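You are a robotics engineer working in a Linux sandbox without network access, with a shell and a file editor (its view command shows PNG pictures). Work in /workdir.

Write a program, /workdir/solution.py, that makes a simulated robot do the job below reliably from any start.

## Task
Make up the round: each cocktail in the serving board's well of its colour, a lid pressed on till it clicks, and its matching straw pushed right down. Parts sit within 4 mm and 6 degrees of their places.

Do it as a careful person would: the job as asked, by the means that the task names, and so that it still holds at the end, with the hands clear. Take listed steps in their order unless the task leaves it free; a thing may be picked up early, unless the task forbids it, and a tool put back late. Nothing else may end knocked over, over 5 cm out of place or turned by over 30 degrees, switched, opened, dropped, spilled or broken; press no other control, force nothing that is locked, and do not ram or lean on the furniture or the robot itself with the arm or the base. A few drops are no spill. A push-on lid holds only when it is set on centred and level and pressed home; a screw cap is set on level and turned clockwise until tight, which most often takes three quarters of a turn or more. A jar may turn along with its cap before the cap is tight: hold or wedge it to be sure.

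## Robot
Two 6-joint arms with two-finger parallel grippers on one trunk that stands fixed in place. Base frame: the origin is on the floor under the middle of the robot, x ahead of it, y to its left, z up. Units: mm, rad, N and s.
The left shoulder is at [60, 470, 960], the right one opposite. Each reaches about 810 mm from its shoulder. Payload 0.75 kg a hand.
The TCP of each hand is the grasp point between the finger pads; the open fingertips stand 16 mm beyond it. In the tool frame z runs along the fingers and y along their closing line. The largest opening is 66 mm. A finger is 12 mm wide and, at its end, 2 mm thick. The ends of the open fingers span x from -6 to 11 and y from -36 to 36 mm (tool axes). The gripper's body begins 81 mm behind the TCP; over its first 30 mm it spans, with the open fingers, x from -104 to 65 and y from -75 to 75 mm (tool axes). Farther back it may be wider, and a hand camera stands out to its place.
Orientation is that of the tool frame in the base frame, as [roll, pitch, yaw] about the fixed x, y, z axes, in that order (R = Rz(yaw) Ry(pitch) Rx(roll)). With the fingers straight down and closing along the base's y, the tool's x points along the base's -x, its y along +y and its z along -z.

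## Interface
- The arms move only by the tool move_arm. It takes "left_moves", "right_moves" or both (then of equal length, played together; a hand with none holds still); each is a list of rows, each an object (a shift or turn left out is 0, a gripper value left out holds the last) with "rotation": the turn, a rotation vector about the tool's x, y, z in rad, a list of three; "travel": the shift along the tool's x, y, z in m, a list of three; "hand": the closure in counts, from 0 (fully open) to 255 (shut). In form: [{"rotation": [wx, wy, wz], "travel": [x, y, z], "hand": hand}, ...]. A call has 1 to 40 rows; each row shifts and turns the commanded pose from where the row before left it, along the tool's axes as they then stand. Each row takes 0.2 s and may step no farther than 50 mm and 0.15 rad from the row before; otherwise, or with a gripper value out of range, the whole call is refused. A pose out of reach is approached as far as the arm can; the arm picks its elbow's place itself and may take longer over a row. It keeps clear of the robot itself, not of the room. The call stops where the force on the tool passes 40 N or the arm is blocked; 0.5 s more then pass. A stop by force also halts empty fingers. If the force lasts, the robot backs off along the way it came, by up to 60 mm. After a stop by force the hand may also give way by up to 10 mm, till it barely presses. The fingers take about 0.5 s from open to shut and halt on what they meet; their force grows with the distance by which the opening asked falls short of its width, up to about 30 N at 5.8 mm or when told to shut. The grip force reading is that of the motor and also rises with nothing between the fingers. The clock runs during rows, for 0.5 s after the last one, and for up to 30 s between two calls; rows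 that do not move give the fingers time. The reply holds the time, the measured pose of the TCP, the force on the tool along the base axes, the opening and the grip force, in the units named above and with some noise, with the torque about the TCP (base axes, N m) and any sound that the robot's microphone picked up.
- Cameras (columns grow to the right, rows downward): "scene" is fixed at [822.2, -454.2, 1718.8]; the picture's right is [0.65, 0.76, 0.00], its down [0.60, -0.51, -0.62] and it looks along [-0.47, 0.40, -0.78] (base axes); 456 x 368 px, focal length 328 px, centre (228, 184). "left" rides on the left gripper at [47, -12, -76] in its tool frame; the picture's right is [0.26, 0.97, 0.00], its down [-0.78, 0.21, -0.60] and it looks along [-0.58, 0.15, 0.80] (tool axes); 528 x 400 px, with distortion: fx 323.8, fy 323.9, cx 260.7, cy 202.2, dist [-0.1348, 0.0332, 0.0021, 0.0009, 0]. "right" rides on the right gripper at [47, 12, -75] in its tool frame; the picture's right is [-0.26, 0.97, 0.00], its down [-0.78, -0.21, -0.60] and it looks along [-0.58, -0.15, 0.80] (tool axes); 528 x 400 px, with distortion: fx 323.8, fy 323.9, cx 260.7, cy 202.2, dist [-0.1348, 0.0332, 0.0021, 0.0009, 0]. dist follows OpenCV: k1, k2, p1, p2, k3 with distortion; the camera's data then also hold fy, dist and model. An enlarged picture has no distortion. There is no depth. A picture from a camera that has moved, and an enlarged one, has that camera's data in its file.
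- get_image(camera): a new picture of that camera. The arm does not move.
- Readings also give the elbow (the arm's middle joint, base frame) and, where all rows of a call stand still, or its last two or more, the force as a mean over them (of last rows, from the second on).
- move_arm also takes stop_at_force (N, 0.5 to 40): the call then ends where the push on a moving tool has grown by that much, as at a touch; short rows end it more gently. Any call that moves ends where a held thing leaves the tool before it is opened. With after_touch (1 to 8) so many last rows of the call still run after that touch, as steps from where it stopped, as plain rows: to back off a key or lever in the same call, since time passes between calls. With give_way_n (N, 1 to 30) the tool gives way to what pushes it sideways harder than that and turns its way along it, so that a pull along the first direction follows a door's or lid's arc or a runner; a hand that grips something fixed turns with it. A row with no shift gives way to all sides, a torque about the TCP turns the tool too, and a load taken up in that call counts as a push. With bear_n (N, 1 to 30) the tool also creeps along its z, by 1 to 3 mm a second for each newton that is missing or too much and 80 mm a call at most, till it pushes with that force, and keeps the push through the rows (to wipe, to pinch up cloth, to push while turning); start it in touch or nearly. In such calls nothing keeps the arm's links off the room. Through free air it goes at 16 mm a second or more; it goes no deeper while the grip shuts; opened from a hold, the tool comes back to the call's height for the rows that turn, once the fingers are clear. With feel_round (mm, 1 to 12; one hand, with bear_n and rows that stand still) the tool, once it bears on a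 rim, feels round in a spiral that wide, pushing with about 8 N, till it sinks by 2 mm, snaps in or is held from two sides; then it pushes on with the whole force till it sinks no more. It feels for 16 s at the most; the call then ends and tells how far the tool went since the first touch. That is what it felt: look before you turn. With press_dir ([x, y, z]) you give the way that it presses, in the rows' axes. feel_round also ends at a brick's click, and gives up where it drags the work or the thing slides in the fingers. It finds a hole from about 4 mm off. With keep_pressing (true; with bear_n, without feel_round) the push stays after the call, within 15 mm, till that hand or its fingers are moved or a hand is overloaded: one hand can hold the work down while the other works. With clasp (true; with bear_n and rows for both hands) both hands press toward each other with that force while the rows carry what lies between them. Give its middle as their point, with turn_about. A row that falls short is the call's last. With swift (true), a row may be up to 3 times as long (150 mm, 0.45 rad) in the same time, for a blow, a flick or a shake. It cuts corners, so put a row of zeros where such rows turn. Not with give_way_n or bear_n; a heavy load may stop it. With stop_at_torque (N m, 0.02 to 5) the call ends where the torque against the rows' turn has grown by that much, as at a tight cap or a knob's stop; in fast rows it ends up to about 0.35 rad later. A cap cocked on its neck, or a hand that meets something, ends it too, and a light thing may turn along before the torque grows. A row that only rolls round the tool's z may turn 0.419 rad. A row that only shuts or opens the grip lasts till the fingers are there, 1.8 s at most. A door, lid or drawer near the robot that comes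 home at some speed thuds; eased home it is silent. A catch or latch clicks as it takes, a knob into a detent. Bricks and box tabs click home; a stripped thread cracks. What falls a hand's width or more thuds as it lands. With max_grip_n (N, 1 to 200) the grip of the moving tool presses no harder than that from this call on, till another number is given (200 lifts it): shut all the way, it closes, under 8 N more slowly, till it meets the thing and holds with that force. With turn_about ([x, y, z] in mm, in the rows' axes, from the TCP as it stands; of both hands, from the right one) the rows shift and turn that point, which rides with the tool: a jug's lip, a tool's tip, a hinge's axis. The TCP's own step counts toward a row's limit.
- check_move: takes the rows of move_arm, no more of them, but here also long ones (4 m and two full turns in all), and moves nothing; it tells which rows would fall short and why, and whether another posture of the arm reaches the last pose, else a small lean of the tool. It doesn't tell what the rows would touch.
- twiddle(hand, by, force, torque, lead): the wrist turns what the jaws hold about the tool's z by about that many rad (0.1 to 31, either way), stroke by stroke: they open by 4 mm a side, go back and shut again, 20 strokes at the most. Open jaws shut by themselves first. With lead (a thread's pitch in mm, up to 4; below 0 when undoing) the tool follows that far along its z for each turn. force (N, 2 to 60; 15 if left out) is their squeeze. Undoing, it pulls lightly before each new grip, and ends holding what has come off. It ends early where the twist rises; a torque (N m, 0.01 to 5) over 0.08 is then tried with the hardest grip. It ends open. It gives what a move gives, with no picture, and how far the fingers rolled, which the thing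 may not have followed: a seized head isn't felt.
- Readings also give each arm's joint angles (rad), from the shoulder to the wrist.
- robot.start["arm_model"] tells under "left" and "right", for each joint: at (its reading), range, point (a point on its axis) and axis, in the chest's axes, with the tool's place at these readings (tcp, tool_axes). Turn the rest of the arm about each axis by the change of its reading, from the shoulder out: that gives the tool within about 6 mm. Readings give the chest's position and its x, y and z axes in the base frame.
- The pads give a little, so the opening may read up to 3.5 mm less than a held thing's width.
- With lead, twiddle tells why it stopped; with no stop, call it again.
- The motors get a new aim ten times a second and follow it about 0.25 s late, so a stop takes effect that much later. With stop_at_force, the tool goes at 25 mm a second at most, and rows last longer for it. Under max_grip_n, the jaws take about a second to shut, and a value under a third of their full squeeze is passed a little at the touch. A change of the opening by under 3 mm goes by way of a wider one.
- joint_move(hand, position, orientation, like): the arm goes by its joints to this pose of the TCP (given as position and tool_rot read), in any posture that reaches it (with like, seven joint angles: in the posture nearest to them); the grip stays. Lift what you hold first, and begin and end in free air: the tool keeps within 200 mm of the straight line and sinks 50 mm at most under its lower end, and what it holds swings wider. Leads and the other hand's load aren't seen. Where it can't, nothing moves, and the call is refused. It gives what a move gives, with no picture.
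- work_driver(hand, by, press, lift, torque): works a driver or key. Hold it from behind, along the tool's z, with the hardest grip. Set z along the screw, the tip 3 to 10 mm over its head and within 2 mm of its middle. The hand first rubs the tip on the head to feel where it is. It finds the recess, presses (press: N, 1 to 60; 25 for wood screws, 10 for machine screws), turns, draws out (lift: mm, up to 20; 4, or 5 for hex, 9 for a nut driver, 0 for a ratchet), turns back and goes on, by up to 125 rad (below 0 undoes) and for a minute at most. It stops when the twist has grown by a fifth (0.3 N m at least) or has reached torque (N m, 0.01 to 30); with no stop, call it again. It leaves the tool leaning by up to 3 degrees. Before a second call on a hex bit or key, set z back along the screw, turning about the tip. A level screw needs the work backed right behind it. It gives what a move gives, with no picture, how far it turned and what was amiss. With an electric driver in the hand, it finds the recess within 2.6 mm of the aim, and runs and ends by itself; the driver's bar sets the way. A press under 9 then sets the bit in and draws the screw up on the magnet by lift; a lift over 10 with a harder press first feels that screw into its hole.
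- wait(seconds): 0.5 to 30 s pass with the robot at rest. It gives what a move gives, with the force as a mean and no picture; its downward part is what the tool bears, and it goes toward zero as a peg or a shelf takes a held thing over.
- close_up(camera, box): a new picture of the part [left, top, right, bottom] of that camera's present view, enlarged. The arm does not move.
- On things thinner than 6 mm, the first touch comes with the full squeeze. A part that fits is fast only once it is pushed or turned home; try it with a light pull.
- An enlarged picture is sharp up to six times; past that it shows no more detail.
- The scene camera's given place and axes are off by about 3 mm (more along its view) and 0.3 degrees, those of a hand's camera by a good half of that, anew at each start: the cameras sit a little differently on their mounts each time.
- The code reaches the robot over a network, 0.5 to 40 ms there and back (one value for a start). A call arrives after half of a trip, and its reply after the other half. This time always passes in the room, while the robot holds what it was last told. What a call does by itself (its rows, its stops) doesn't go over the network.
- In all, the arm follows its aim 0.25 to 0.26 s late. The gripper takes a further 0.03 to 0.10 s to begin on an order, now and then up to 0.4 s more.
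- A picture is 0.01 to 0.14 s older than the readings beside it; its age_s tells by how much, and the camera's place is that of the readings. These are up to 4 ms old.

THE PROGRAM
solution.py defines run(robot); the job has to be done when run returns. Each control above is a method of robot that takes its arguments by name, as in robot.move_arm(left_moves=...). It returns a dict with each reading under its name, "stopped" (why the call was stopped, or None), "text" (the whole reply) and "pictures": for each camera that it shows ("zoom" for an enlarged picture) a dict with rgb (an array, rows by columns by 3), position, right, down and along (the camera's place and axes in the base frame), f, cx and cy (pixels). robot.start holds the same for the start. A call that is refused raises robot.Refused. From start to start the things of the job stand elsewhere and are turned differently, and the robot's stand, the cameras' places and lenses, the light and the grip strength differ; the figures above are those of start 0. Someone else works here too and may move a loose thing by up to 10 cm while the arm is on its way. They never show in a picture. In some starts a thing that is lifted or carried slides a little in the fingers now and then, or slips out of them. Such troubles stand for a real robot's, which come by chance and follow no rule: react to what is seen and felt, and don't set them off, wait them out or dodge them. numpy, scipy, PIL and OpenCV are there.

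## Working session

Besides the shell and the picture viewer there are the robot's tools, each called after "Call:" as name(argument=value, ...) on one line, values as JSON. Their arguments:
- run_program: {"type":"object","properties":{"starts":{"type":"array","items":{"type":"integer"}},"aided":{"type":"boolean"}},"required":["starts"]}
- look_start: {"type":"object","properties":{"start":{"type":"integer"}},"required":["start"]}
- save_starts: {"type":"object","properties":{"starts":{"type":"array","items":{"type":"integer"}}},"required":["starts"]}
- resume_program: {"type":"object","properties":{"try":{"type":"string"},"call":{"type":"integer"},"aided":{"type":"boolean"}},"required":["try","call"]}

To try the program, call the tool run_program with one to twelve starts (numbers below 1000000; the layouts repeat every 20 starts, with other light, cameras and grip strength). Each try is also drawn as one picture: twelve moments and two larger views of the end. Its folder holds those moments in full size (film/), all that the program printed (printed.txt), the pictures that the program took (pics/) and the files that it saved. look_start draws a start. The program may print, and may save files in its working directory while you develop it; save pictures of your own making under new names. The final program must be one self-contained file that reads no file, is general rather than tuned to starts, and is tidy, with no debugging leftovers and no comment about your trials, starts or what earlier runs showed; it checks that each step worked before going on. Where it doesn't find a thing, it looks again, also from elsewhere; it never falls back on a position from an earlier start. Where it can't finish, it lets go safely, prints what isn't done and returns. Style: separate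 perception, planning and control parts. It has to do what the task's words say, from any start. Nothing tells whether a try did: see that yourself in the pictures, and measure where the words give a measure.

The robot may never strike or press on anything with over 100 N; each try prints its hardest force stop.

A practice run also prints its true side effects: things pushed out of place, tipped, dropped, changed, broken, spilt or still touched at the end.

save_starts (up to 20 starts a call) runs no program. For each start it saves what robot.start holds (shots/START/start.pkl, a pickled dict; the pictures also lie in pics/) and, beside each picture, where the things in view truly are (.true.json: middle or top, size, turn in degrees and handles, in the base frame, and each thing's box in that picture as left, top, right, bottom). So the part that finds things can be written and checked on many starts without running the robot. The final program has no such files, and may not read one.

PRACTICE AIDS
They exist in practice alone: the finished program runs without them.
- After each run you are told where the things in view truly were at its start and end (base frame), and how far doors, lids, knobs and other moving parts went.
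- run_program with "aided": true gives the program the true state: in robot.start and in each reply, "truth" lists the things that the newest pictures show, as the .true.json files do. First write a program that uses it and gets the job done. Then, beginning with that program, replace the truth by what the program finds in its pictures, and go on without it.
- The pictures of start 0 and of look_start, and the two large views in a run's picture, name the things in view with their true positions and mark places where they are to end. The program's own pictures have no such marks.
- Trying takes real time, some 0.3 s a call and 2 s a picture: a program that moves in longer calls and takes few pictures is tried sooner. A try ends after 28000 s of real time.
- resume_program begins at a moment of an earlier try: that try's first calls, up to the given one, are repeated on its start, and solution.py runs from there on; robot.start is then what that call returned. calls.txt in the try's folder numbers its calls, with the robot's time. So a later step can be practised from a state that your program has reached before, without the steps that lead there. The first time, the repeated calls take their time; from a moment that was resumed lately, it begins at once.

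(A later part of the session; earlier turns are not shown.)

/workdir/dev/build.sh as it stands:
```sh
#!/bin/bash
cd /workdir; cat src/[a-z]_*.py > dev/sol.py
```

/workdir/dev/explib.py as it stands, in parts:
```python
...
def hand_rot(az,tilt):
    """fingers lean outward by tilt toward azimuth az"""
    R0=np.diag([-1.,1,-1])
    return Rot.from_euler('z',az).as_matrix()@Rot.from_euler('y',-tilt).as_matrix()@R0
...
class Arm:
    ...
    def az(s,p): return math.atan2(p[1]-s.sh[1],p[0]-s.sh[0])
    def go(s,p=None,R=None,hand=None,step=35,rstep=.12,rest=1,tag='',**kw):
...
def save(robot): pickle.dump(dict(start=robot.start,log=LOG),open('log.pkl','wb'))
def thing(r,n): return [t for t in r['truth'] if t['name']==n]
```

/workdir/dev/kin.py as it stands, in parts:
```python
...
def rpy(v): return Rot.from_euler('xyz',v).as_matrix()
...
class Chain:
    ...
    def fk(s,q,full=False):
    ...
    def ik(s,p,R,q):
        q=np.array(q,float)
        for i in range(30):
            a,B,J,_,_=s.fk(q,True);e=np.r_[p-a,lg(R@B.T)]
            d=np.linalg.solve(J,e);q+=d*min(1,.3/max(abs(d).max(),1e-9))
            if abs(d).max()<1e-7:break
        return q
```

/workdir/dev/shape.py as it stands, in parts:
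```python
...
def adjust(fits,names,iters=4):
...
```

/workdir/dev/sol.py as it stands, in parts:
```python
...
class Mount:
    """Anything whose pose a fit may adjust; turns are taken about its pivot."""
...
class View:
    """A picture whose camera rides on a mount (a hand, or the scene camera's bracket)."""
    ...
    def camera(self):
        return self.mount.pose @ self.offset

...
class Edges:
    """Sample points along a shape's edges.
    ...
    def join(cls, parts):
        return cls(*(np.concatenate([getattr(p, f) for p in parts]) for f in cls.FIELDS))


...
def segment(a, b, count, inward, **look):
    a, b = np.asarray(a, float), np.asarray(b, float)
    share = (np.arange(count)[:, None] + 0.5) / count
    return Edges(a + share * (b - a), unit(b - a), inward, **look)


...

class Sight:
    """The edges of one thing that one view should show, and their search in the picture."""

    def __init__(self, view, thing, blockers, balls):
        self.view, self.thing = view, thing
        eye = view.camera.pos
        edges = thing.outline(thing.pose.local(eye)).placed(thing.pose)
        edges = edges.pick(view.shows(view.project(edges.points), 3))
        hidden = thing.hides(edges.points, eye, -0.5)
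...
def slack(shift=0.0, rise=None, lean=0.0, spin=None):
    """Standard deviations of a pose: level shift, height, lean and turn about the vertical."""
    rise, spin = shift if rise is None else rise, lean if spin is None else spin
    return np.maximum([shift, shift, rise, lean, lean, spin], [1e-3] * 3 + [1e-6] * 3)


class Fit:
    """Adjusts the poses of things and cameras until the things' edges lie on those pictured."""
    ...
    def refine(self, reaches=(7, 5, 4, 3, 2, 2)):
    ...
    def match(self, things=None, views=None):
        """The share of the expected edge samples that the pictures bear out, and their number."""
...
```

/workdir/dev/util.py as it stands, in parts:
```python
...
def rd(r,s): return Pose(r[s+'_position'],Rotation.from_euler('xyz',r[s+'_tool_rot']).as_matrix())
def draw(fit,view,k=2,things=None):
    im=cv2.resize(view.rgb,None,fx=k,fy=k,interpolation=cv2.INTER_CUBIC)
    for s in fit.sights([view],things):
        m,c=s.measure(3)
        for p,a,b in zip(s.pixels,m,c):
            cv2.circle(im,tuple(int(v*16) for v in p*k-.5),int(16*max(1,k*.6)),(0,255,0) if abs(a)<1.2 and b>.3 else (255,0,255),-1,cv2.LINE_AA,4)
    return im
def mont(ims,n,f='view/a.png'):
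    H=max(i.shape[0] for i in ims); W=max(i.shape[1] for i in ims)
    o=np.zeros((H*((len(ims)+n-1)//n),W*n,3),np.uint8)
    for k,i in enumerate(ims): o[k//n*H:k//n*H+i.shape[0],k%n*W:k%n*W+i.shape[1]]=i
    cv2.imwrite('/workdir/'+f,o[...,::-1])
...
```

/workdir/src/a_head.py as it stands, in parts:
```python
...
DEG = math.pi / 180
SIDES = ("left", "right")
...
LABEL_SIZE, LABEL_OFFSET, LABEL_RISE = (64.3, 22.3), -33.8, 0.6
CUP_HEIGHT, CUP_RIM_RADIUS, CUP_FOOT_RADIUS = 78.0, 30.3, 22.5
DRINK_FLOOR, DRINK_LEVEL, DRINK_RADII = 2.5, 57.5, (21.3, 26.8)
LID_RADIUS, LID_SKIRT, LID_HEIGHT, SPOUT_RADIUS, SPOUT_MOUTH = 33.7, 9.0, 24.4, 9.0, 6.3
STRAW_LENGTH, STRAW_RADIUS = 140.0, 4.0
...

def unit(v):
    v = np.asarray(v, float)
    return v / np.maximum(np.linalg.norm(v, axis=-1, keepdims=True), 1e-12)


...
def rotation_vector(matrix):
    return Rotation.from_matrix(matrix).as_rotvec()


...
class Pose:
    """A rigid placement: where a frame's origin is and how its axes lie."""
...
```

View /workdir/view/b.png

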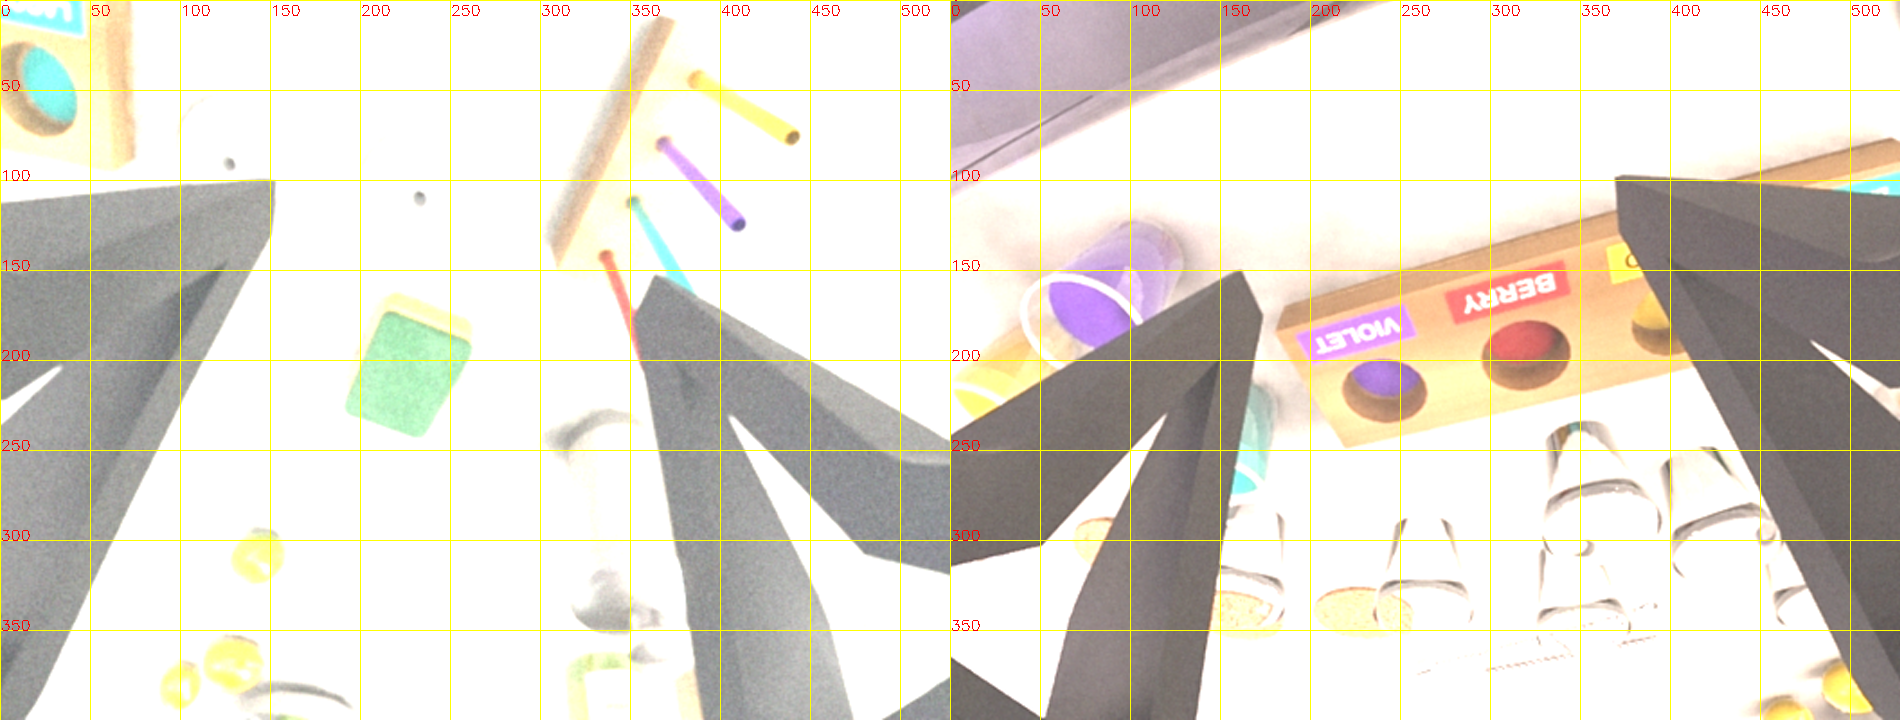

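```bash
cd /workdir; python3 - <<'E'
s=open('src/a_head.py').read()
s=s.replace("2.5, 57.5, (21.3, 26.8)","2.5, 58.5, (21.3, 26.8)").replace("78.0, 30.3, 22.5","78.0, 30.4, 22.5")
s=s.replace("33.7, 9.0, 24.4, 9.0, 6.3","34.0, 9.1, 24.3, 9.15, 6.4")
s=s.replace('''

def unit(v):''','''
FULL_GAP = 66.0
# The outline of the open finger on the tool's +y side, as its own hand's camera sees it.
FINGER_EDGES = (((4.0, 33.0, 16.0), (-4.0, 33.0, 16.0)),
                ((6.0, 36.0, 13.0), (10.0, 44.0, -16.0)),
                ((-6.0, 33.0, 12.0), (-9.0, 35.0, -30.0)))


def unit(v):''',1)
open('src/a_head.py','w').write(s)
s=open('src/b_vision.py').read()
s=s.replace('''class Sight:''','''class Fingers(Thing):
    """A hand's open fingers, in its tool frame."""

    def outline(self, eye):
        inward = ((0, 0, -1), (-1, 0, 0), (0, 1, 0))
        return Edges.join([segment(np.multiply(a, flip), np.multiply(b, flip), count, np.multiply(way, flip),
                                   contrast=(-1, 0, 0))
                           for (a, b), way, count in zip(FINGER_EDGES, inward, (10, 20, 24))
                           for flip in ((1, 1, 1), (1, -1, 1))])


class Sight:''')
open('src/b_vision.py','w').write(s)
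E
dev/build.sh; cat > dev/fing.py <<'E'
from util import *
import sol, shape
st=pickle.load(open('shots/1/start.pkl','rb'))
V=[]
for k in range(20):
    st=pickle.load(open(f'shots/{k}/start.pkl','rb'))
    for s in SIDES:
        r=rd(st,s);V.append(View(st['pictures'][s],Mount(Pose([0,0,0])),r))
def ray(v,p):
    q=cv2.undistortPoints(np.array([[p]],float),np.array([[v.focal[0],0,v.centre[0]],[0,v.focal[1],v.centre[1]],[0,0,1]]),np.array(v.dist))[0,0]
    return v.camera.rot@np.r_[q,1]
v=V[6]
def at(p,z): d=ray(v,p);return v.camera.pos+d*(z-v.camera.pos[2])/d[2]
print([at(p,16) for p in((152,100),(151,131),(364,153),(352,177))])
def tri(l1,l2,zs):
    n1=np.cross(ray(v,l1[0]),ray(v,l1[1]))*[1,-1,1];c1=v.camera.pos*[1,-1,1];n2=np.cross(ray(v,l2[0]),ray(v,l2[1]));c2=v.camera.pos
    return tuple(tuple(np.linalg.solve([n1,n2,[0,0,1]],[n1@c1,n2@c2,z])) for z in zs)
B=tri(((145,100),(0,113)),((370,155),(500,229)),(13,-14));C=tri(((151,131),(36,350)),((352,177),(379,300)),(12,-30))
print(np.array(B),np.array(C))
E=np.array([((4,33.5,16),(-4,33.5,16)),B,C],float)
idx=[(0,0,1),(0,0,2),(0,1,1),(0,1,2)]+[(i,j,k) for i in(1,2) for j in(0,1) for k in(0,1)]
names=[f'e{i}{j}{k}' for i,j,k in idx]
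shape.getp=lambda n:E[int(n[1]),int(n[2]),int(n[3])]
def setp(n,x):E[int(n[1]),int(n[2]),int(n[3])]=x
shape.setp=setp;sol.FINGER_EDGES=E
fits=[]
for v in V:
    v.mount.pivot=v.offset.pos
    f=Fit([v],[Fingers(Pose([0,0,0]))],{v.mount:slack(1.2,lean=.15*DEG)});f.refine((14,12,9,6,4,3));fits.append(f)
shape.adjust(fits,names,8)
np.set_printoptions(precision=2)
print(E.round(2).tolist())
d=np.array([np.r_[f.views[0].mount.middle-f.views[0].offset.pos,rotation_vector(f.views[0].mount.pose.rot)/DEG] for f in fits])
print(d[::2].mean(0),d[1::2].mean(0),d.std(0),fits[0].spread[V[0].mount]);print(np.array([f.match()[0] for f in fits]))
mont([draw(f,f.views[0],1) for f in fits[:6]],3)
E
python3 dev/fing.py
```

```text
[array([  9.6, -35.8,  16. ]), array([ -0.4, -35.3,  16. ]), array([ 9.3, 31.1, 16. ]), array([-0.1, 31. , 16. ])]
[[  5.8  52.2  13. ]
 [ 11.4  63.6 -14. ]] [[-15.1  41.1  12. ]
 [-26.9  44.3 -30. ]]
rms 0.19 {'e001': (35.49, 0.71), 'e002': (22.0, 1.81), 'e011': (30.25, 0.72), 'e012': (10.16, 1.82), 'e100': (6.5, 0.32), 'e101': (49.71, 0.98), 'e110': (12.17, 0.33), 'e111': (60.66, 1.01), 'e200': (-12.83, 0.96), 'e201': (39.89, 0.49), 'e210': (-28.05, 0.95), 'e211': (44.14, 0.49)}
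[[[4.0, 35.49, 22.0], [-4.0, 30.25, 10.16]], [[6.5, 49.71, 13.0], [12.17, 60.66, -14.0]], [[-12.83, 39.89, 12.0], [-28.05, 44.14, -30.0]]]
[ 0.92 -1.03 -1.17  0.01 -0.   -0.01] [ 2.73  0.45 -2.25  0.02  0.01 -0.02] [1.66 1.48 2.56 0.05 0.05 0.09] [0.18 0.26 0.27 0.   0.   0.  ]
[0.89 0.86 0.88 0.85 0.63 0.9  0.89 0.86 0.65 0.87 0.67 0.87 0.87 0.81 0.85 0.87 0.88 0.87 0.6  0.87 0.87 0.85 0.84 0.59 0.83 0.88 0.87 0.69 0.68 0.61 0.85 0.85 0.87 0.88 0.79 0.82 0.87 0.7  0.57 0.87]
```

View /workdir/view/a.png

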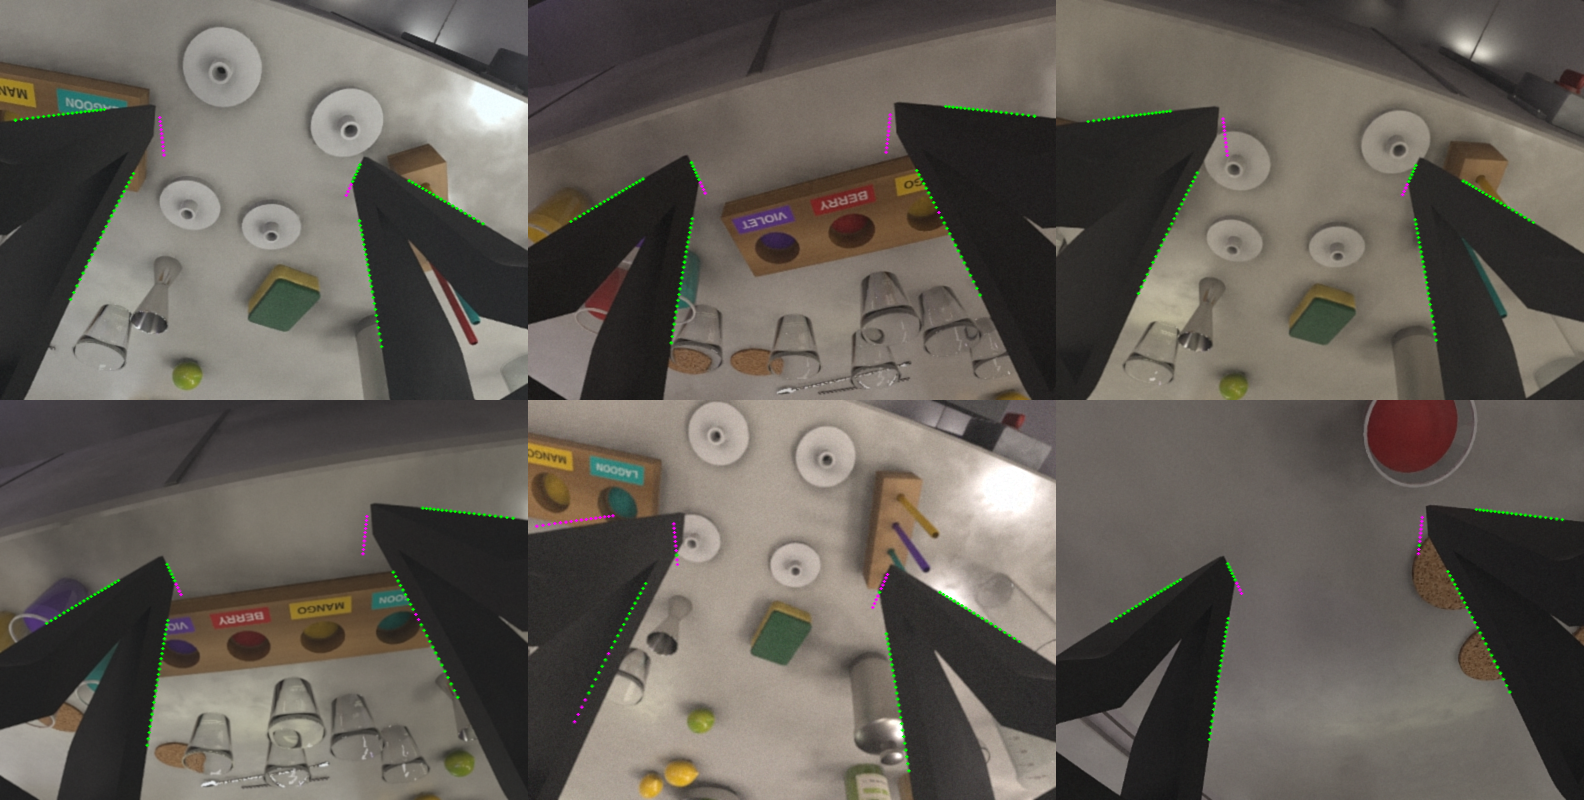

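```bash
cd /workdir; python3 - <<'E'
s=open('src/a_head.py').read()
i=s.index("# The outline of the open finger");j=s.index("\n\ndef unit")
s=s[:i]+'''# Corners of the open finger on the tool's +y side, from its back over the tip to its front.
FINGER_CORNERS = ((12.0, 48.0, -14.0), (8.5, 34.0, 16.0), (-1.5, 33.0, 16.0), (-16.0, 35.0, -30.0))
'''+s[j:]
open('src/a_head.py','w').write(s)
s=open('src/b_vision.py').read()
i=s.index("        inward = ((0, 0, -1)");j=s.index("\n\nclass Sight")
s=s[:i]+'''        parts = []
        for flip in ((1, 1, 1), (1, -1, 1)):
            corners = np.multiply(FINGER_CORNERS, flip)
            inward = np.multiply(((-1, 0, 0), (0, 0, -1), (0, 1, 0)), flip)
            parts += [segment(*line, contrast=(-1, 0, 0)) for line in zip(corners, corners[1:], (20, 10, 24), inward)]
        return Edges.join(parts)
'''+s[j:]
open('src/b_vision.py','w').write(s)
s=open('dev/fing.py').read()
i=s.index("print([at(p,16)")
s=s[:i]+'''
def fit_far(A,l1,z):
    n=np.cross(ray(v,l1[0]),ray(v,l1[1]));return n
E=np.array(FINGER_CORNERS,float)
def far(l1,l2,c,z):
    n1=np.cross(ray(v,l1[0]),ray(v,l1[1]))*[1,-1,1];n2=np.cross(ray(v,l2[0]),ray(v,l2[1]))
    return np.linalg.solve([n1,n2,[0,0,1]],[n1@c,n2@c,z])
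E[0]=far(((145,100),(0,113)),((370,155),(500,229)),E[1],-14);E[3]=far(((151,131),(36,350)),((352,177),(379,300)),E[2],-30);print(E)
names=['e00','e01','e10','e11','e12','e20','e30','e31']
shape.getp=lambda n:E[int(n[1]),int(n[2])]
def setp(n,x):E[int(n[1]),int(n[2])]=x
shape.setp=setp;sol.FINGER_CORNERS=E
fits=[]
for v in V:
    v.mount.pivot=v.offset.pos
    f=Fit([v],[Fingers(Pose([0,0,0]))],{v.mount:slack(1.2,lean=.15*DEG)});f.refine((22,18,14,12,9,6,4,3));fits.append(f)
for rep in range(3):
    shape.adjust(fits,names,4)
    d=np.array([np.r_[f.views[0].mount.middle-f.views[0].offset.pos,rotation_vector(f.views[0].mount.pose.rot)/DEG] for f in fits])
    m=d.mean(0)[:3]*[1,0,0];E-=m
    for f in fits:f.views[0].mount.pose.pos-=m
np.set_printoptions(precision=2)
print(E.round(2).tolist())
print(d[::2].mean(0),d[1::2].mean(0),d.std(0),fits[0].spread[V[0].mount]);print(np.array([f.match()[0] for f in fits]))
mont([draw(f,f.views[0],1) for f in fits[:6]],3)
'''
open('dev/fing.py','w').write(s)
E
dev/build.sh; python3 dev/fing.py
```

```text
[[ 14.7  46.7 -14. ]
 [  8.5  34.   16. ]
 [ -1.5  33.   16. ]
 [-14.5  36.6 -30. ]]
rms 0.17 {'e00': (15.37, 0.19), 'e01': (46.11, 0.28), 'e10': (8.8, 0.18), 'e11': (33.41, 0.04), 'e12': (17.18, 0.12), 'e20': (-1.12, 0.18), 'e30': (-16.83, 0.22), 'e31': (37.16, 0.07)}
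rms 0.18 {'e00': (14.79, 0.19), 'e01': (46.11, 0.28), 'e10': (8.22, 0.18), 'e11': (33.41, 0.04), 'e12': (17.18, 0.12), 'e20': (-1.7, 0.18), 'e30': (-17.4, 0.22), 'e31': (37.16, 0.07)}
rms 0.18 {'e00': (14.77, 0.19), 'e01': (46.11, 0.28), 'e10': (8.2, 0.18), 'e11': (33.41, 0.04), 'e12': (17.18, 0.12), 'e20': (-1.72, 0.18), 'e30': (-17.41, 0.22), 'e31': (37.16, 0.07)}
[[14.72, 46.11, -14.0], [8.15, 33.41, 17.18], [-1.77, 33.0, 16.0], [-17.47, 37.16, -30.0]]
[-0.64  0.39 -0.03  0.08 -0.02 -0.13] [ 0.76 -0.8  -0.62 -0.06  0.    0.14] [1.53 1.16 1.76 0.09 0.04 0.15] [0.17 0.24 0.21 0.   0.   0.  ]
[1.   1.   1.   0.99 0.98 1.   0.97 0.99 0.99 1.   1.   1.   1.   0.94 0.96 0.97 1.   0.98 0.94 1.   0.99 0.96 0.87 0.99 0.97 1.   0.92 0.98 0.95 0.97 0.96 0.81 0.92 1.   0.94 0.97 0.98 0.94 0.94 0.94]
```

```bash
cd /workdir; python3 - <<'E'
s=open('src/a_head.py').read()
s=s.replace("((12.0, 48.0, -14.0), (8.5, 34.0, 16.0), (-1.5, 33.0, 16.0), (-16.0, 35.0, -30.0))","((14.7, 46.1, -14.0), (8.15, 33.4, 17.2), (-1.75, 33.0, 16.0), (-17.45, 37.15, -30.0))")
open('src/a_head.py','w').write(s)
E
dev/build.sh; cat > dev/j2.py <<'E'
import sys,pickle;sys.path.insert(0,'dev')
from kin import *
import matplotlib;matplotlib.use('Agg');import matplotlib.pyplot as plt
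E
python3 -c "import matplotlib; print(matplotlib.__version__)"; cat > dev/j2.py <<'E'
import sys,pickle;sys.path.insert(0,'dev')
from kin import *
np.set_printoptions(precision=2,suppress=True,linewidth=200)
L=pickle.load(open('runs/005_start0/log.pkl','rb'))
for s in('right','left'):
    c=Chain(L['start'],s);n=0;lastq=None
    for e in L['log']:
        if e['kind']!='move' or e['side']!=s:continue
        r=e['r']
        if 'out of reach' in r['text']:break
        q=np.array(r[s+'_joint angles'])[c.k];p=np.array(r[s+'_position']);R=rpy(r[s+'_tool_rot'])
        qm=c.ik(p,R,q);qc=c.ik(e['p'],e['R'],q);J=c.fk(qm,True)[2]
        F=np.array(r.get(s+'_mean force',r[s+'_ft_force']))
        tau=J.T@np.r_[F/1000,r[s+'_moment']]
        print(s[0],'c-m',np.round((qc-qm)*1e3,1),'tau',-tau,'dq',np.round((qm-(qm if lastq is None else lastq))*1e3));lastq=qm
E
python3 dev/j2.py
```

```text
r c-m [  1.  -77.2 151.8   0.5 -88.7   1. ] tau [ 0.14  0.04 -0.42  0.06 -0.81 -0.03] dq [0. 0. 0. 0. 0. 0.]
r c-m [  1.9 -27.3  22.   -0.2 -27.7   6.6] tau [ 0.07  0.    2.1  -0.04  1.47 -0.01] dq [  -1. -609. 1154.    1. -826.   -6.]
r c-m [  6.4 -19.7  18.8 -12.9 -28.2  17.1] tau [ 0.1  -0.47  1.81  0.09  1.06  0.05] dq [  43. -181.  435.   13. -557.  -11.]
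r c-m [  1.  -15.4  13.4  -4.3 -22.    6.5] tau [ 0.16 -0.62  1.58  0.03  0.8   0.01] dq [  49.  -51.  170.   -8. -275.   10.]
r c-m [  3.4   2.7   5.  -12.3 -27.7  16.3] tau [ 0.13 -0.38 -1.99 -0.02 -0.91 -0.04] dq [  55.  188. -232.    8.   40.  -10.]
r c-m [  0.5  -6.4  14.6  -1.5 -24.2   8. ] tau [-0.06 -0.61 -2.06  0.02 -1.46 -0.  ] dq [   3.  298. -734.  -11.  781.    9.]
r c-m [  1.5 -25.6  21.2  -4.2 -34.6   4.3] tau [ 0.17 -0.69  2.01  0.04  1.24 -0.  ] dq [  49.  -88.  457.    3. -696.    3.]
r c-m [ -0.5  -5.5  12.5  -2.7 -20.1  -5.6] tau [-0.31 -1.06 -2.65  0.03 -1.85 -0.03] dq [-233.   57. -513.  149.  921. -519.]
r c-m [ -1.9  -8.9  19.2  -1.3 -25.6  14.7] tau [ 0.24 -1.42 -3.04 -0.19 -2.05 -0.01] dq [ 254.    4.   -7. -302.    5. 1038.]
l c-m [ -1.5 -22.5  11.6  -0.8 -17.1  -0.2] tau [-0.3  -1.01 -1.26 -0.13  0.16 -0.02] dq [0. 0. 0. 0. 0. 0.]
l c-m [  1.6 -41.9  70.1  -1.7 -47.3   0.8] tau [ 0.11 -1.2  -2.25  0.03 -2.12 -0.02] dq [  667.  1046. -1095.     1.    40.   -84.]
l c-m [  2.1 -32.   23.8  -1.2 -24.8   2.2] tau [-0.02 -0.03  2.07 -0.    1.46  0.01] dq [  -0. -500.  926.   -1. -712.   -1.]
l c-m [ -0.  -23.4  18.6   1.7 -28.2  -2.1] tau [ 0.23 -0.48  1.79  0.02  1.09 -0.02] dq [  52. -181.  429.   -3. -549.    4.]
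l c-m [  3.8 -16.1  13.8  -4.  -25.7   3.7] tau [ 0.04 -0.53  1.63  0.04  0.82  0.03] dq [  41.  -54.  169.    5. -270.   -5.]
l c-m [ -0.    2.2  -5.5  -2.8 -17.7  -0.3] tau [-0.02 -0.12 -1.69  0.07 -0.91  0.07] dq [  64.  187. -213.   -1.   19.    4.]
l c-m [  0.1 -10.2  13.4  -2.8 -22.1  -1.3] tau [ 0.05 -0.43 -1.99  0.08 -1.43  0.02] dq [  -0.  288. -714.    0.  774.    1.]
l c-m [  3.4 -24.6   8.8 -10.5 -20.3  14.4] tau [ 0.19 -0.73  1.91 -0.06  1.17 -0.07] dq [  49.  -82.  450.    7. -700.  -16.]
l c-m [  0.6  -9.    6.9  -0.7 -17.9  -5.7] tau [-0.29 -0.83 -2.5  -0.01 -1.77 -0.03] dq [-238.   51. -503.  142.  927. -517.]
l c-m [-0.  -3.5 -2.  -1.3 -8.7  8.2] tau [ 0.23 -1.01 -2.81 -0.16 -1.94 -0.  ] dq [ 259.   -6.    9. -303.   -9. 1059.]Traceback (most recent call last):
  File "<string>", line 1, in <module>
    import matplotlib; print(matplotlib.__version__)
    ^^^^^^^^^^^^^^^^^
ModuleNotFoundError: No module named 'matplotlib'
```

```bash
cd /workdir; cat dev/explib.py dev/kin.py - > solution.py <<'E'
def run(robot):
    s=robot.start;out=[]
    b=np.array(thing(s,'serving board')[0]['centre'])
    L=Arm(robot,'left');L.go([300,450,1150],hand_rot(0,0),tag='L')
    A=Arm(robot,'right');c=Chain(s,'right')
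    def meas(r): return c.ik(np.array(r['right_position']),rpy(r['right_tool_rot']),np.array(r['right_joint angles'])[c.k])
    for p,t,daz in (([380,-300,1060],.3,0),([470,60,1000],.85,0.1)):
        r=A.go(p,hand_rot(A.az(p)+daz,t),tag='post',rest=2)
        qc=c.ik(A.p,A.R,meas(r))
        for step,n in ((.005,9),(-.005,14),(.005,10),(-.04,1),(0,1),(.04,1),(0,1)):
            for i in range(n):
                qc=qc+step*np.array([1,1,1,1,1,1.]);P,R=c.fk(qc)
                r=A.go(P,R,tag='id',rest=0,step=20);out.append((qc.copy(),meas(r),r['right_ft_force'],r['right_moment']))
    p=np.array([b[0]-10,b[1]+0,1000.]);A.go(p,hand_rot(A.az(p),.6),hand=255,rest=3)
    p=b+[-36,0,60.];r=A.go(p,tag='pre',rest=2)
    for i in range(20):
        r=A.go(A.p+[0,0,-4],tag='down',rest=2)
        print('   pos',r['right_position'],r['right_mean force'],r['right_moment'],np.round((c.ik(A.p,A.R,meas(r))-meas(r))*1e3,1))
        if r['stopped'] or r['right_mean force'][2]>25:break
    A.go(A.p+[0,0,100],tag='up')
    A.go(p,tag='pre',rest=2)
    r=A.go(A.p+[0,0,-70],tag='touch',step=3,rest=0,stop_at_force=6);print(r['text'].split('right_joint')[0][-420:],r['stopped'])
    for i in range(4): r=A.go(A.p+[0,0,5],tag='up',rest=2);print('   pos',r['right_position'],r['right_mean force'])
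    A.go(A.p+[0,0,100],tag='up')
    pickle.dump(out,open('id.pkl','wb'));save(robot)
E
```

```text
(no output)
```

Call:
run_program(starts=[0,3], aided=true)

```text
start 0: the program ran to its end; ended at 99 s after 105 calls; force stops 0; side effects: none; picture: runs/006_start0/film.png
truly, at the start (base frame, mm): serving board middle [468.0, 7.0, 864.0], turned -87.0 degrees; teal cocktail middle [503.0, -254.0, 889.0], turned 7.0 degrees; teal straw middle [468.0, 488.0, 926.0], turned -53.0 degrees; yellow cocktail middle [378.0, -346.0, 889.0], turned -48.0 degrees; yellow straw middle [413.0, 447.0, 926.0], turned -53.0 degrees; red cocktail middle [514.0, -364.0, 889.0], turned -159.0 degrees; red straw middle [495.0, 508.0, 926.0], turned -53.0 degrees; purple cocktail middle [396.0, -241.0, 889.0], turned 33.0 degrees; purple straw middle [441.0, 467.0, 926.0], turned -53.0 degrees; cup lid middle [372.0, 238.0, 862.0], turned -78.0 degrees; cup lid middle [388.0, 361.0, 862.0], turned -96.0 degrees; cup lid middle [525.0, 235.0, 862.0], turned 84.0 degrees; cup lid middle [529.0, 330.0, 862.0], turned 104.0 degrees; straw stand middle [454.0, 478.0, 870.0], turned 37.0 degrees; jigger middle [640.0, 220.0, 894.0], turned -90.0 degrees; sponge middle [640.0, 380.0, 866.0]
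truly, at the end (base frame, mm): serving board middle [463.0, 0.0, 864.0], turned -86.0 degrees; teal cocktail middle [503.0, -254.0, 889.0], turned 7.0 degrees; teal straw middle [468.0, 488.0, 926.0], turned -53.0 degrees; yellow cocktail middle [378.0, -346.0, 889.0], turned -48.0 degrees; yellow straw middle [413.0, 447.0, 926.0], turned -53.0 degrees; red cocktail middle [514.0, -364.0, 889.0], turned -159.0 degrees; red straw middle [495.0, 508.0, 926.0], turned -53.0 degrees; purple cocktail middle [396.0, -241.0, 889.0], turned 33.0 degrees; purple straw middle [441.0, 467.0, 926.0], turned -53.0 degrees; cup lid middle [372.0, 238.0, 862.0], turned -78.0 degrees; cup lid middle [388.0, 361.0, 862.0], turned -96.0 degrees; cup lid middle [525.0, 235.0, 862.0], turned 84.0 degrees; cup lid middle [529.0, 330.0, 862.0], turned 104.0 degrees; plastic cup middle [615.0, -10.0, 887.0], turned 30.0 degrees; plastic cup middle [670.0, 70.0, 887.0], turned -10.0 degrees; plastic cup middle [680.0, -150.0, 887.0], turned -90.0 degrees
 -16.9  16.2]
down t83.9 cmd[432.   7. 864.] d[ 4.2  5.6 32.2] dr[ 2.1 -1.8  0.4] F[-3.1, -3.9, 20.7] gap0.0 
   pos [436.2, 12.6, 896.2] [-2.77, -3.72, 20.02] [-0.19, 0.21, -0.02] [  0.3  42.9  19.9  -3.8 -13.6  10.7]
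down t85.0 cmd[432.   7. 860.] d[ 5.   6.4 36.3] dr[ 2.5 -2.2  0.4] F[-2.8, -4.0, 23.2] gap0.0 
   pos [437.0, 13.4, 896.3] [-2.41, -3.54, 22.05] [-0.2, 0.21, -0.03] [  0.5  48.9  20.2  -3.5 -10.9  10.7]
down t86.1 cmd[432.   7. 856.] d[ 5.7  7.7 40.1] dr[ 2.9 -2.5  0.4] F[-3.1, -4.7, 24.0] gap0.0 
   pos [437.7, 14.7, 896.1] [-2.98, -4.16, 23.7] [-0.16, 0.16, -0.03] [ 0.2 53.5 21.9 -3.7 -8.2 11.6]
down t87.3 cmd[432.   7. 852.] d[ 6.4  8.4 44.1] dr[ 3.4 -2.9  0.4] F[-2.9, -5.8, 26.8] gap0.0 
   pos [438.4, 15.4, 896.1] [-3.47, -4.72, 26.21] [-0.19, 0.18, -0.06] [ 0.3 60.2 19.9 -3.  -3.  11.2]
up t88.6 cmd[432.   7. 952.] d[ -2.5  -4.2 -17.8] dr[-2.2  1.5 -0.1] F[0.4, -0.2, -3.8] gap0.0 
pre t89.7 cmd[432.   7. 924.] d[-1.1 -1.3  4.4] dr[-0.5  0.2  0.1] F[1.2, 0.5, 2.8] gap0.0 
touch t93.2 cmd[432.   7. 854.] d[ 0.3  1.  42.4] dr[ 0.2 -0.2  0.3] F[-1.6, -2.4, -0.2] gap0.0 stopped in row 15 (right hand): the force on the tool changed by as much as was asked; the commanded pose now lies on the row's line, as far along as the tool got
ot: [-3.14, -0.012, 3.142]
left_ft_force: [-0.1, -0.2, 0.6]
left_moment: [0.0, 0.0, 0.03]
left_finger_gap: 65.9
left_grip_force: 0.1
left_joint angles: [0.08, -0.333, 0.0, 1.604, 0.002, 1.885, 0.08]
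left_elbow: [18.0, 472.9, 1263.1]
right_position: [432.3, 8.0, 896.4]
right_tool_rot: [-3.14, 0.605, -2.26]
right_ft_force: [-1.6, -2.4, -0.2]
right_moment: [0.22, -0.1, 0.01]
right_finger_gap: 0.0
right_grip_force: 23.9
 stopped in row 15 (right hand): the force on the tool changed by as much as was asked; the commanded pose now lies on the row's line, as far along as the tool got
up t94.3 cmd[432.   7. 859.] d[-0.4  0.5 37.6] dr[-0.  -0.1  0.3] F[1.5, 2.2, -0.4] gap0.0 
   pos [431.6, 7.5, 896.6] [1.31, 1.92, -0.28]
up t95.4 cmd[432.   7. 864.] d[-1.6 -1.4 32.8] dr[-0.7  0.4  0.2] F[1.0, 0.1, -2.9] gap0.0 
   pos [430.4, 5.6, 896.8] [0.95, 0.61, -2.82]
up t96.5 cmd[432.   7. 869.] d[-2.1 -2.5 27.9] dr[-1.   0.6  0.2] F[0.2, 0.3, -4.2] gap0.0 
   pos [429.9, 4.5, 896.9] [0.79, 0.74, -4.33]
up t97.6 cmd[432.   7. 874.] d[-1.8 -2.5 27.4] dr[-1.2  0.7  0.2] F[0.6, 0.6, -5.2] gap0.0 
   pos [430.2, 4.5, 901.4] [0.58, 0.13, -4.78]
up t99.0 cmd[432.   7. 974.] d[ 0.  -1.  28.1] dr[-1.1  0.6 -0.1] F[0.4, -0.2, -3.7] gap0.0

start 3: the program ran to its end; ended at 98 s after 105 calls; force stops 0; side effects: none; picture: runs/006_start3/film.png
truly, at the start (base frame, mm): serving board middle [440.0, 14.0, 864.0], turned -90.0 degrees; teal cocktail middle [453.0, -219.0, 889.0], turned 39.0 degrees; teal straw middle [429.0, 475.0, 926.0], turned -94.0 degrees; yellow cocktail middle [363.0, -324.0, 889.0], turned -12.0 degrees; yellow straw middle [361.0, 480.0, 926.0], turned -94.0 degrees; red cocktail middle [451.0, -427.0, 889.0], turned -106.0 degrees; red straw middle [463.0, 472.0, 926.0], turned -94.0 degrees; purple cocktail middle [332.0, -219.0, 889.0], turned 127.0 degrees; purple straw middle [395.0, 478.0, 926.0], turned -94.0 degrees; cup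 lid middle [316.0, 216.0, 862.0], turned -1.0 degrees; cup lid middle [346.0, 360.0, 862.0], turned 170.0 degrees; cup lid middle [471.0, 253.0, 862.0], turned 103.0 degrees; cup lid middle [465.0, 362.0, 862.0], turned -98.0 degrees; straw stand middle [412.0, 476.0, 870.0], turned -4.0 degrees; shaker lid middle [630.0, 550.0, 1004.0], turned -90.0 degrees; sponge middle [590.0, 380.0, 866.0]
truly, at the end (base frame, mm): serving board middle [439.0, 12.0, 864.0], turned -90.0 degrees; teal cocktail middle [453.0, -219.0, 889.0], turned 39.0 degrees; teal straw middle [429.0, 475.0, 926.0], turned -94.0 degrees; yellow cocktail middle [363.0, -324.0, 889.0], turned -12.0 degrees; yellow straw middle [361.0, 480.0, 926.0], turned -94.0 degrees; red cocktail middle [451.0, -427.0, 889.0], turned -106.0 degrees; red straw middle [463.0, 472.0, 926.0], turned -94.0 degrees; purple cocktail middle [332.0, -219.0, 889.0], turned 127.0 degrees; purple straw middle [395.0, 478.0, 926.0], turned -94.0 degrees; cup lid middle [316.0, 216.0, 862.0], turned -1.0 degrees; cup lid middle [346.0, 360.0, 862.0], turned 170.0 degrees; cup lid middle [471.0, 253.0, 862.0], turned 103.0 degrees; cup lid middle [465.0, 362.0, 862.0], turned -98.0 degrees; plastic cup middle [565.0, -10.0, 887.0], turned 30.0 degrees; plastic cup middle [620.0, 70.0, 887.0], turned -10.0 degrees; jigger middle [590.0, 220.0, 894.0], turned -90.0 degrees
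82.6 cmd[404.  14. 864.] d[ 4.4  6.2 32.2] dr[ 2.2 -1.8  0.2] F[-2.3, -4.9, 21.4] gap0.0 
   pos [408.4, 20.2, 896.2] [-2.64, -4.18, 20.45] [-0.27, 0.2, -0.02] [ -0.1  42.6  21.9   0.  -14.5   5. ]
down t83.7 cmd[404.  14. 860.] d[ 5.   7.2 36.1] dr[ 2.6 -2.1  0.3] F[-3.2, -4.5, 23.4] gap0.0 
   pos [409.0, 21.2, 896.1] [-2.52, -3.74, 21.96] [-0.27, 0.18, 0.01] [ -0.2  48.   23.2  -0.6 -13.2   6.6]
down t84.8 cmd[404.  14. 856.] d[ 6.   8.3 40. ] dr[ 3.  -2.4  0.3] F[-3.0, -5.6, 24.9] gap0.0 
   pos [410.0, 22.3, 896.0] [-3.05, -5.17, 24.56] [-0.23, 0.18, 0.01] [  0.1  52.8  25.1  -0.2 -10.9   6.6]
down t86.0 cmd[404.  14. 852.] d[ 6.8  9.2 44.2] dr[ 3.4 -2.7  0.3] F[-3.5, -7.5, 27.5] gap0.0 
   pos [410.8, 23.2, 896.2] [-4.3, -7.01, 26.52] [-0.22, 0.18, -0.01] [  0.3  58.7  26.6   0.1 -10.3   6.6]
up t87.3 cmd[404.  14. 952.] d[ -2.8  -3.8 -19. ] dr[-2.1  1.3  0.3] F[-0.9, -0.2, -4.3] gap0.0 
pre t88.4 cmd[404.  14. 924.] d[-1.3 -1.1  1.4] dr[-0.6  0.2  0.3] F[1.3, 1.6, 2.3] gap0.0 
touch t91.9 cmd[404.  14. 854.] d[ 0.   0.5 42.6] dr[ 0.1 -0.2  0.3] F[-0.6, -1.3, 0.6] gap0.0 stopped in row 15 (right hand): the force on the tool changed by as much as was asked; the commanded pose now lies on the row's line, as far along as the tool got
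-3.138, -0.012, -3.14]
left_ft_force: [-0.6, 0.9, 0.9]
left_moment: [0.01, 0.02, 0.02]
left_finger_gap: 66.0
left_grip_force: 0.1
left_joint angles: [0.086, -0.333, 0.0, 1.609, 0.003, 1.88, 0.087]
left_elbow: [17.9, 474.1, 1262.9]
right_position: [404.0, 14.5, 896.6]
right_tool_rot: [-3.14, 0.604, -2.218]
right_ft_force: [-0.6, -1.3, 0.6]
right_moment: [0.15, -0.19, 0.03]
right_finger_gap: 0.0
right_grip_force: 15.5
 stopped in row 15 (right hand): the force on the tool changed by as much as was asked; the commanded pose now lies on the row's line, as far along as the tool got
up t93.0 cmd[404.  14. 859.] d[-0.6 -0.2 37.7] dr[-0.2  0.   0.1] F[-0.8, -1.1, -2.0] gap0.0 
   pos [403.4, 13.8, 896.7] [-0.05, -0.04, -0.84]
up t94.1 cmd[404.  14. 864.] d[-1.5 -1.6 32.7] dr[-0.7  0.5  0.1] F[-1.0, 0.5, -3.6] gap0.0 
   pos [402.5, 12.4, 896.7] [-0.16, 0.07, -3.01]
up t95.2 cmd[404.  14. 869.] d[-1.8 -2.  28.9] dr[-1.   0.7  0.1] F[0.1, 0.1, -3.1] gap0.0 
   pos [402.2, 12.0, 897.9] [0.05, -0.12, -4.42]
up t96.3 cmd[404.  14. 874.] d[-1.7 -1.9 28.6] dr[-1.   0.7  0.1] F[0.2, 0.0, -4.4] gap0.0 
   pos [402.3, 12.1, 902.6] [0.42, 0.49, -4.68]
up t97.6 cmd[404.  14. 974.] d[-0.8 -0.5 27.3] dr[-1.   0.7  0. ] F[0.7, 0.9, -3.9] gap0.0
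```

```bash
cd /workdir; cat > dev/j3.py <<'E'
import pickle,numpy as np
np.set_printoptions(precision=0,suppress=True,linewidth=250)
for d in('006_start0','006_start3'):
    o=pickle.load(open(f'runs/{d}/id.pkl','rb'))
    for part in(o[:37],o[37:]):
        e=np.array([a-b for a,b,_,_ in part])*1e3
        print(d,np.degrees(part[0][1]))
        for j in range(6):print(j,' '.join(f'{v:3.0f}' for v in e[:,j]))
E
python3 dev/j3.py; grep -A1 -E '^(pre|down)' runs/006_start0/printed.txt | grep pos | head -20
```

```text
006_start0 [ 28. -10. 103.   0.  71.  -0.]
0   8   7   7   2   7   4   8   4  10   4   2   2   0  -1   2   0   1   2   3   1   2  -3  -1   5   5   8   8   6   5   8   5   7   3   5   5   2   2
1  -8  -4   1   0  -0   1   0   0   2  -4  -7 -13 -18 -21 -22 -24 -21 -22 -21 -21 -23 -22 -23 -16 -12  -6  -2  -3  -2  -1   1   1   2 -22 -21  -1  -2
2  18  19  21  23  24  23  23  24  23  19  12   9   6  15  10  17  16  12  12  12  15  12  13  18  23  25  24  25  26  26  24  23  20  12  12  27  25
3   0  -2  -1   3  -1   3  -1   3  -4  -5  -5  -4  -5  -3  -6  -7  -6  -8  -7  -6  -9  -6  -3  -1   1  -4  -4  -1   2  -0   0  -2   1 -12 -13   3  -1
4 -18 -18 -19 -19 -21 -20 -21 -19 -19 -26 -24 -26 -26 -32 -25 -29 -28 -28 -31 -30 -33 -27 -29 -22 -21 -18 -15 -18 -20 -20 -18 -18 -18 -31 -30 -18 -19
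5   9   9  10   7  10   8  12   9  14   9   6   3   1  -2   9   8   8   9   9   6   8   2   5  13  11  17  18  15  15  18  15  10   6  10  10   5   6
006_start0 [ 51.  36.  61.  10.  36. -13.]
0   1   4   3   0  -0   4   1   3   0  -4  -3  -2  -5  -4  -1  -2  -2  -3  -3  -1  -2  -4  -0   3   2   2   0   1  -2  -1   1   2  -1  -1  -2  -1  -0
1  -2  -3  -1   3   1  -3  -1  -1   1  -5 -10 -16 -20 -26 -31 -36 -34 -29 -30 -30 -33 -36 -39 -33 -25 -20 -16 -11  -5  -2   0  -1  -0 -36 -35   5   5
2  12  15  19   8  11  16  11  10  13   7   8   5   3   9   9   6   3  -0  -3  -0  -1   9  10  15   5   6  11  16  16  21  15  15  15   7   6   2   1
3   7  -7  -1   6   3  -0  -0   3   8   2   1  -1   7   4  -3  -2  -0  -4  -1  -6   1   6  -8  -2   3   0   0   4   9  13   8   3   8  -9   1   5   3
4 -20 -21 -20 -17 -15 -23 -17 -14 -18 -20 -27 -30 -22 -29 -31 -26 -29 -21 -24 -22 -25 -24 -30 -24 -14 -11 -15 -22 -15 -16 -16 -25 -22 -26 -23  -9  -8
5  -0   8   5   0   1  10   9   7  -2  -1   0  -3  -5  -4   2   1   0   3   1  11   3  -4   6   8   6   6   3   2  -4  -7  -4   6   2   1  -4  -0   2
006_start3 [ 28.  -9. 103.   0.  71.  -0.]
0   8   8   8  10   3   8   6   7   2  -0   2   3   3   5   1   3   8   5   3   3   6  -0   5   8   7  10   8   6   7   8   4   8   6  -1   2   1   1
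1 -13  -9  -2   2   3  -1  -2  -0  -1  -7 -12 -16 -19 -18 -21 -20 -18 -22 -17 -24 -21 -21 -20 -15 -10  -5  -7  -7  -3  -4   1  -2   1 -20 -19   2  -1
2  19  19  20  19  19  24  24  23  26  21  17  13  12  12  15  13  12  15  10  16  12  14  10  16  21  26  26  29  24  25  21  20  20  10  12  17  17
3   0  -2   1  -6   1  -2   2  -2   1  -2  -7  -7  -9  -6  -5  -5 -11 -12  -9  -9 -13  -5  -9  -6  -2  -5  -5  -3  -4  -2   0  -4   0  -4  -4  -1  -1
4 -15 -15 -15 -16 -17 -23 -22 -19 -20 -26 -30 -33 -30 -29 -33 -30 -31 -31 -25 -32 -28 -31 -25 -20 -21 -17 -27 -24 -19 -22 -19 -22 -17 -31 -28 -16 -20
5  10  11  11  11   5  11   9  12   6   2   6   6   4   6   3   2  16  14  11   9  13   5  11  15  15  19  17  14  17  17   5  11   8   3   5   3   2
006_start3 [ 51.  36.  61.  10.  37. -13.]
0   2   3   7   3   2   1   0   3   3  -0  -1  -1  -4  -2   0  -3  -2  -1  -2   0  -2  -3  -1   3   2   3   2   5   6   3   4   1   2  -2  -1   2   2
1  -3   0   2   3   4   2   3   1   5  -1  -7 -12 -16 -21 -25 -29 -31 -34 -36 -34 -33 -36 -35 -29 -23 -17 -12  -7  -3   0  -2  -2  -0 -37 -37   1  -1
2  16  19  14  13  11  10  12  12   7   7   2  -2  -3   1  -1  -4  -1   3   9   6   0   3  10  13  14  11  15   9  12  15  13  21  15   9  14  11  11
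3   6   7 -11  -2   3  10  10   4   5  -2  -2  -6   4  -2  -6  -5  -5  -2  -4  -7  -6   2  -2   4   6  -1   4  -6  -9   2   1   3   1   2   2   3   0
4 -29 -24 -19 -20 -18 -20 -16 -20 -15 -29 -24 -22 -22 -21 -24 -22 -25 -27 -29 -28 -23 -27 -29 -17 -16 -20 -22 -15 -17 -17 -21 -24 -19 -29 -32 -18 -22
5  -2  -2  14   8   2  -6  -7   3   3   2   5   5  -4   2   6   1   5  -2   3   6   5   1   0   3  -0   4  -2   9  13   2   5  -0   4  -6  -4   8   9
   pos [431.7, 4.6, 914.3] [4.25, 5.79, 0.77] [-0.11, 0.17, -0.01] [  4.8 -11.2  10.  -14.6 -25.3  17.3]
   pos [431.6, 4.6, 913.3] [3.25, 3.71, 1.3] [-0.09, 0.18, -0.04] [  4.5  -5.3   8.3 -14.4 -24.6  17.2]
   pos [432.1, 5.6, 912.7] [2.22, 2.17, 2.15] [-0.12, 0.17, -0.04] [  4.8  -1.8  11.5 -17.9 -24.2  20.4]
   pos [432.5, 5.9, 911.6] [1.27, 1.24, 2.92] [-0.15, 0.2, -0.03] [  5.    2.4  12.5 -18.2 -24.4  21. ]
   pos [431.3, 5.6, 906.5] [1.02, 0.99, 2.84] [-0.12, 0.13, -0.02] [  3.3   3.6   7.4 -15.9 -22.5  16.9]
   pos [431.3, 6.0, 904.2] [1.42, 1.2, 2.62] [-0.15, 0.18, 0.01] [  2.8   4.9  11.2 -15.8 -27.6  16.6]
   pos [431.3, 5.8, 899.1] [1.41, 1.58, 2.53] [-0.11, 0.15, -0.03] [  3.    4.1   8.7 -16.2 -24.3  17.2]
   pos [431.2, 5.7, 896.7] [1.54, 1.69, 4.37] [-0.14, 0.18, -0.02] [  3.    8.5   5.2 -16.1 -21.1  17.1]
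   pos [431.7, 6.5, 896.4] [-0.49, -1.77, 6.09] [-0.13, 0.18, -0.04] [  2.5  12.6   9.3 -14.7 -24.4  15. ]
   pos [432.7, 7.9, 896.7] [-0.63, -1.11, 8.44] [-0.16, 0.2, 0.01] [  2.5  16.2  15.1 -15.6 -25.8  16.9]
   pos [433.6, 8.9, 896.7] [0.42, -0.07, 12.6] [-0.11, 0.17, 0.0] [  2.1  22.6  12.9 -12.5 -17.1  14.1]
   pos [434.4, 10.0, 896.4] [-0.08, -1.19, 13.75] [-0.18, 0.17, -0.05] [  2.1  26.3  16.8 -13.1 -17.6  14.1]
   pos [435.2, 11.2, 896.3] [-0.46, -1.61, 16.31] [-0.2, 0.16, -0.01] [  2.2  30.9  19.  -14.8 -15.4  15.8]
   pos [435.7, 11.7, 896.4] [-1.0, -1.43, 18.49] [-0.19, 0.2, -0.04] [  2.3  37.1  20.3 -14.9 -16.9  16.2]
   pos [436.2, 12.6, 896.2] [-2.77, -3.72, 20.02] [-0.19, 0.21, -0.02] [  0.3  42.9  19.9  -3.8 -13.6  10.7]
   pos [437.0, 13.4, 896.3] [-2.41, -3.54, 22.05] [-0.2, 0.21, -0.03] [  0.5  48.9  20.2  -3.5 -10.9  10.7]
   pos [437.7, 14.7, 896.1] [-2.98, -4.16, 23.7] [-0.16, 0.16, -0.03] [ 0.2 53.5 21.9 -3.7 -8.2 11.6]
   pos [438.4, 15.4, 896.1] [-3.47, -4.72, 26.21] [-0.19, 0.18, -0.06] [ 0.3 60.2 19.9 -3.  -3.  11.2]
touch t93.2 cmd[432.   7. 854.] d[ 0.3  1.  42.4] dr[ 0.2 -0.2  0.3] F[-1.6, -2.4, -0.2] gap0.0 stopped in row 15 (right hand): the force on the tool changed by as much as was asked; the commanded pose now lies on the row's line, as far along as the tool got
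```

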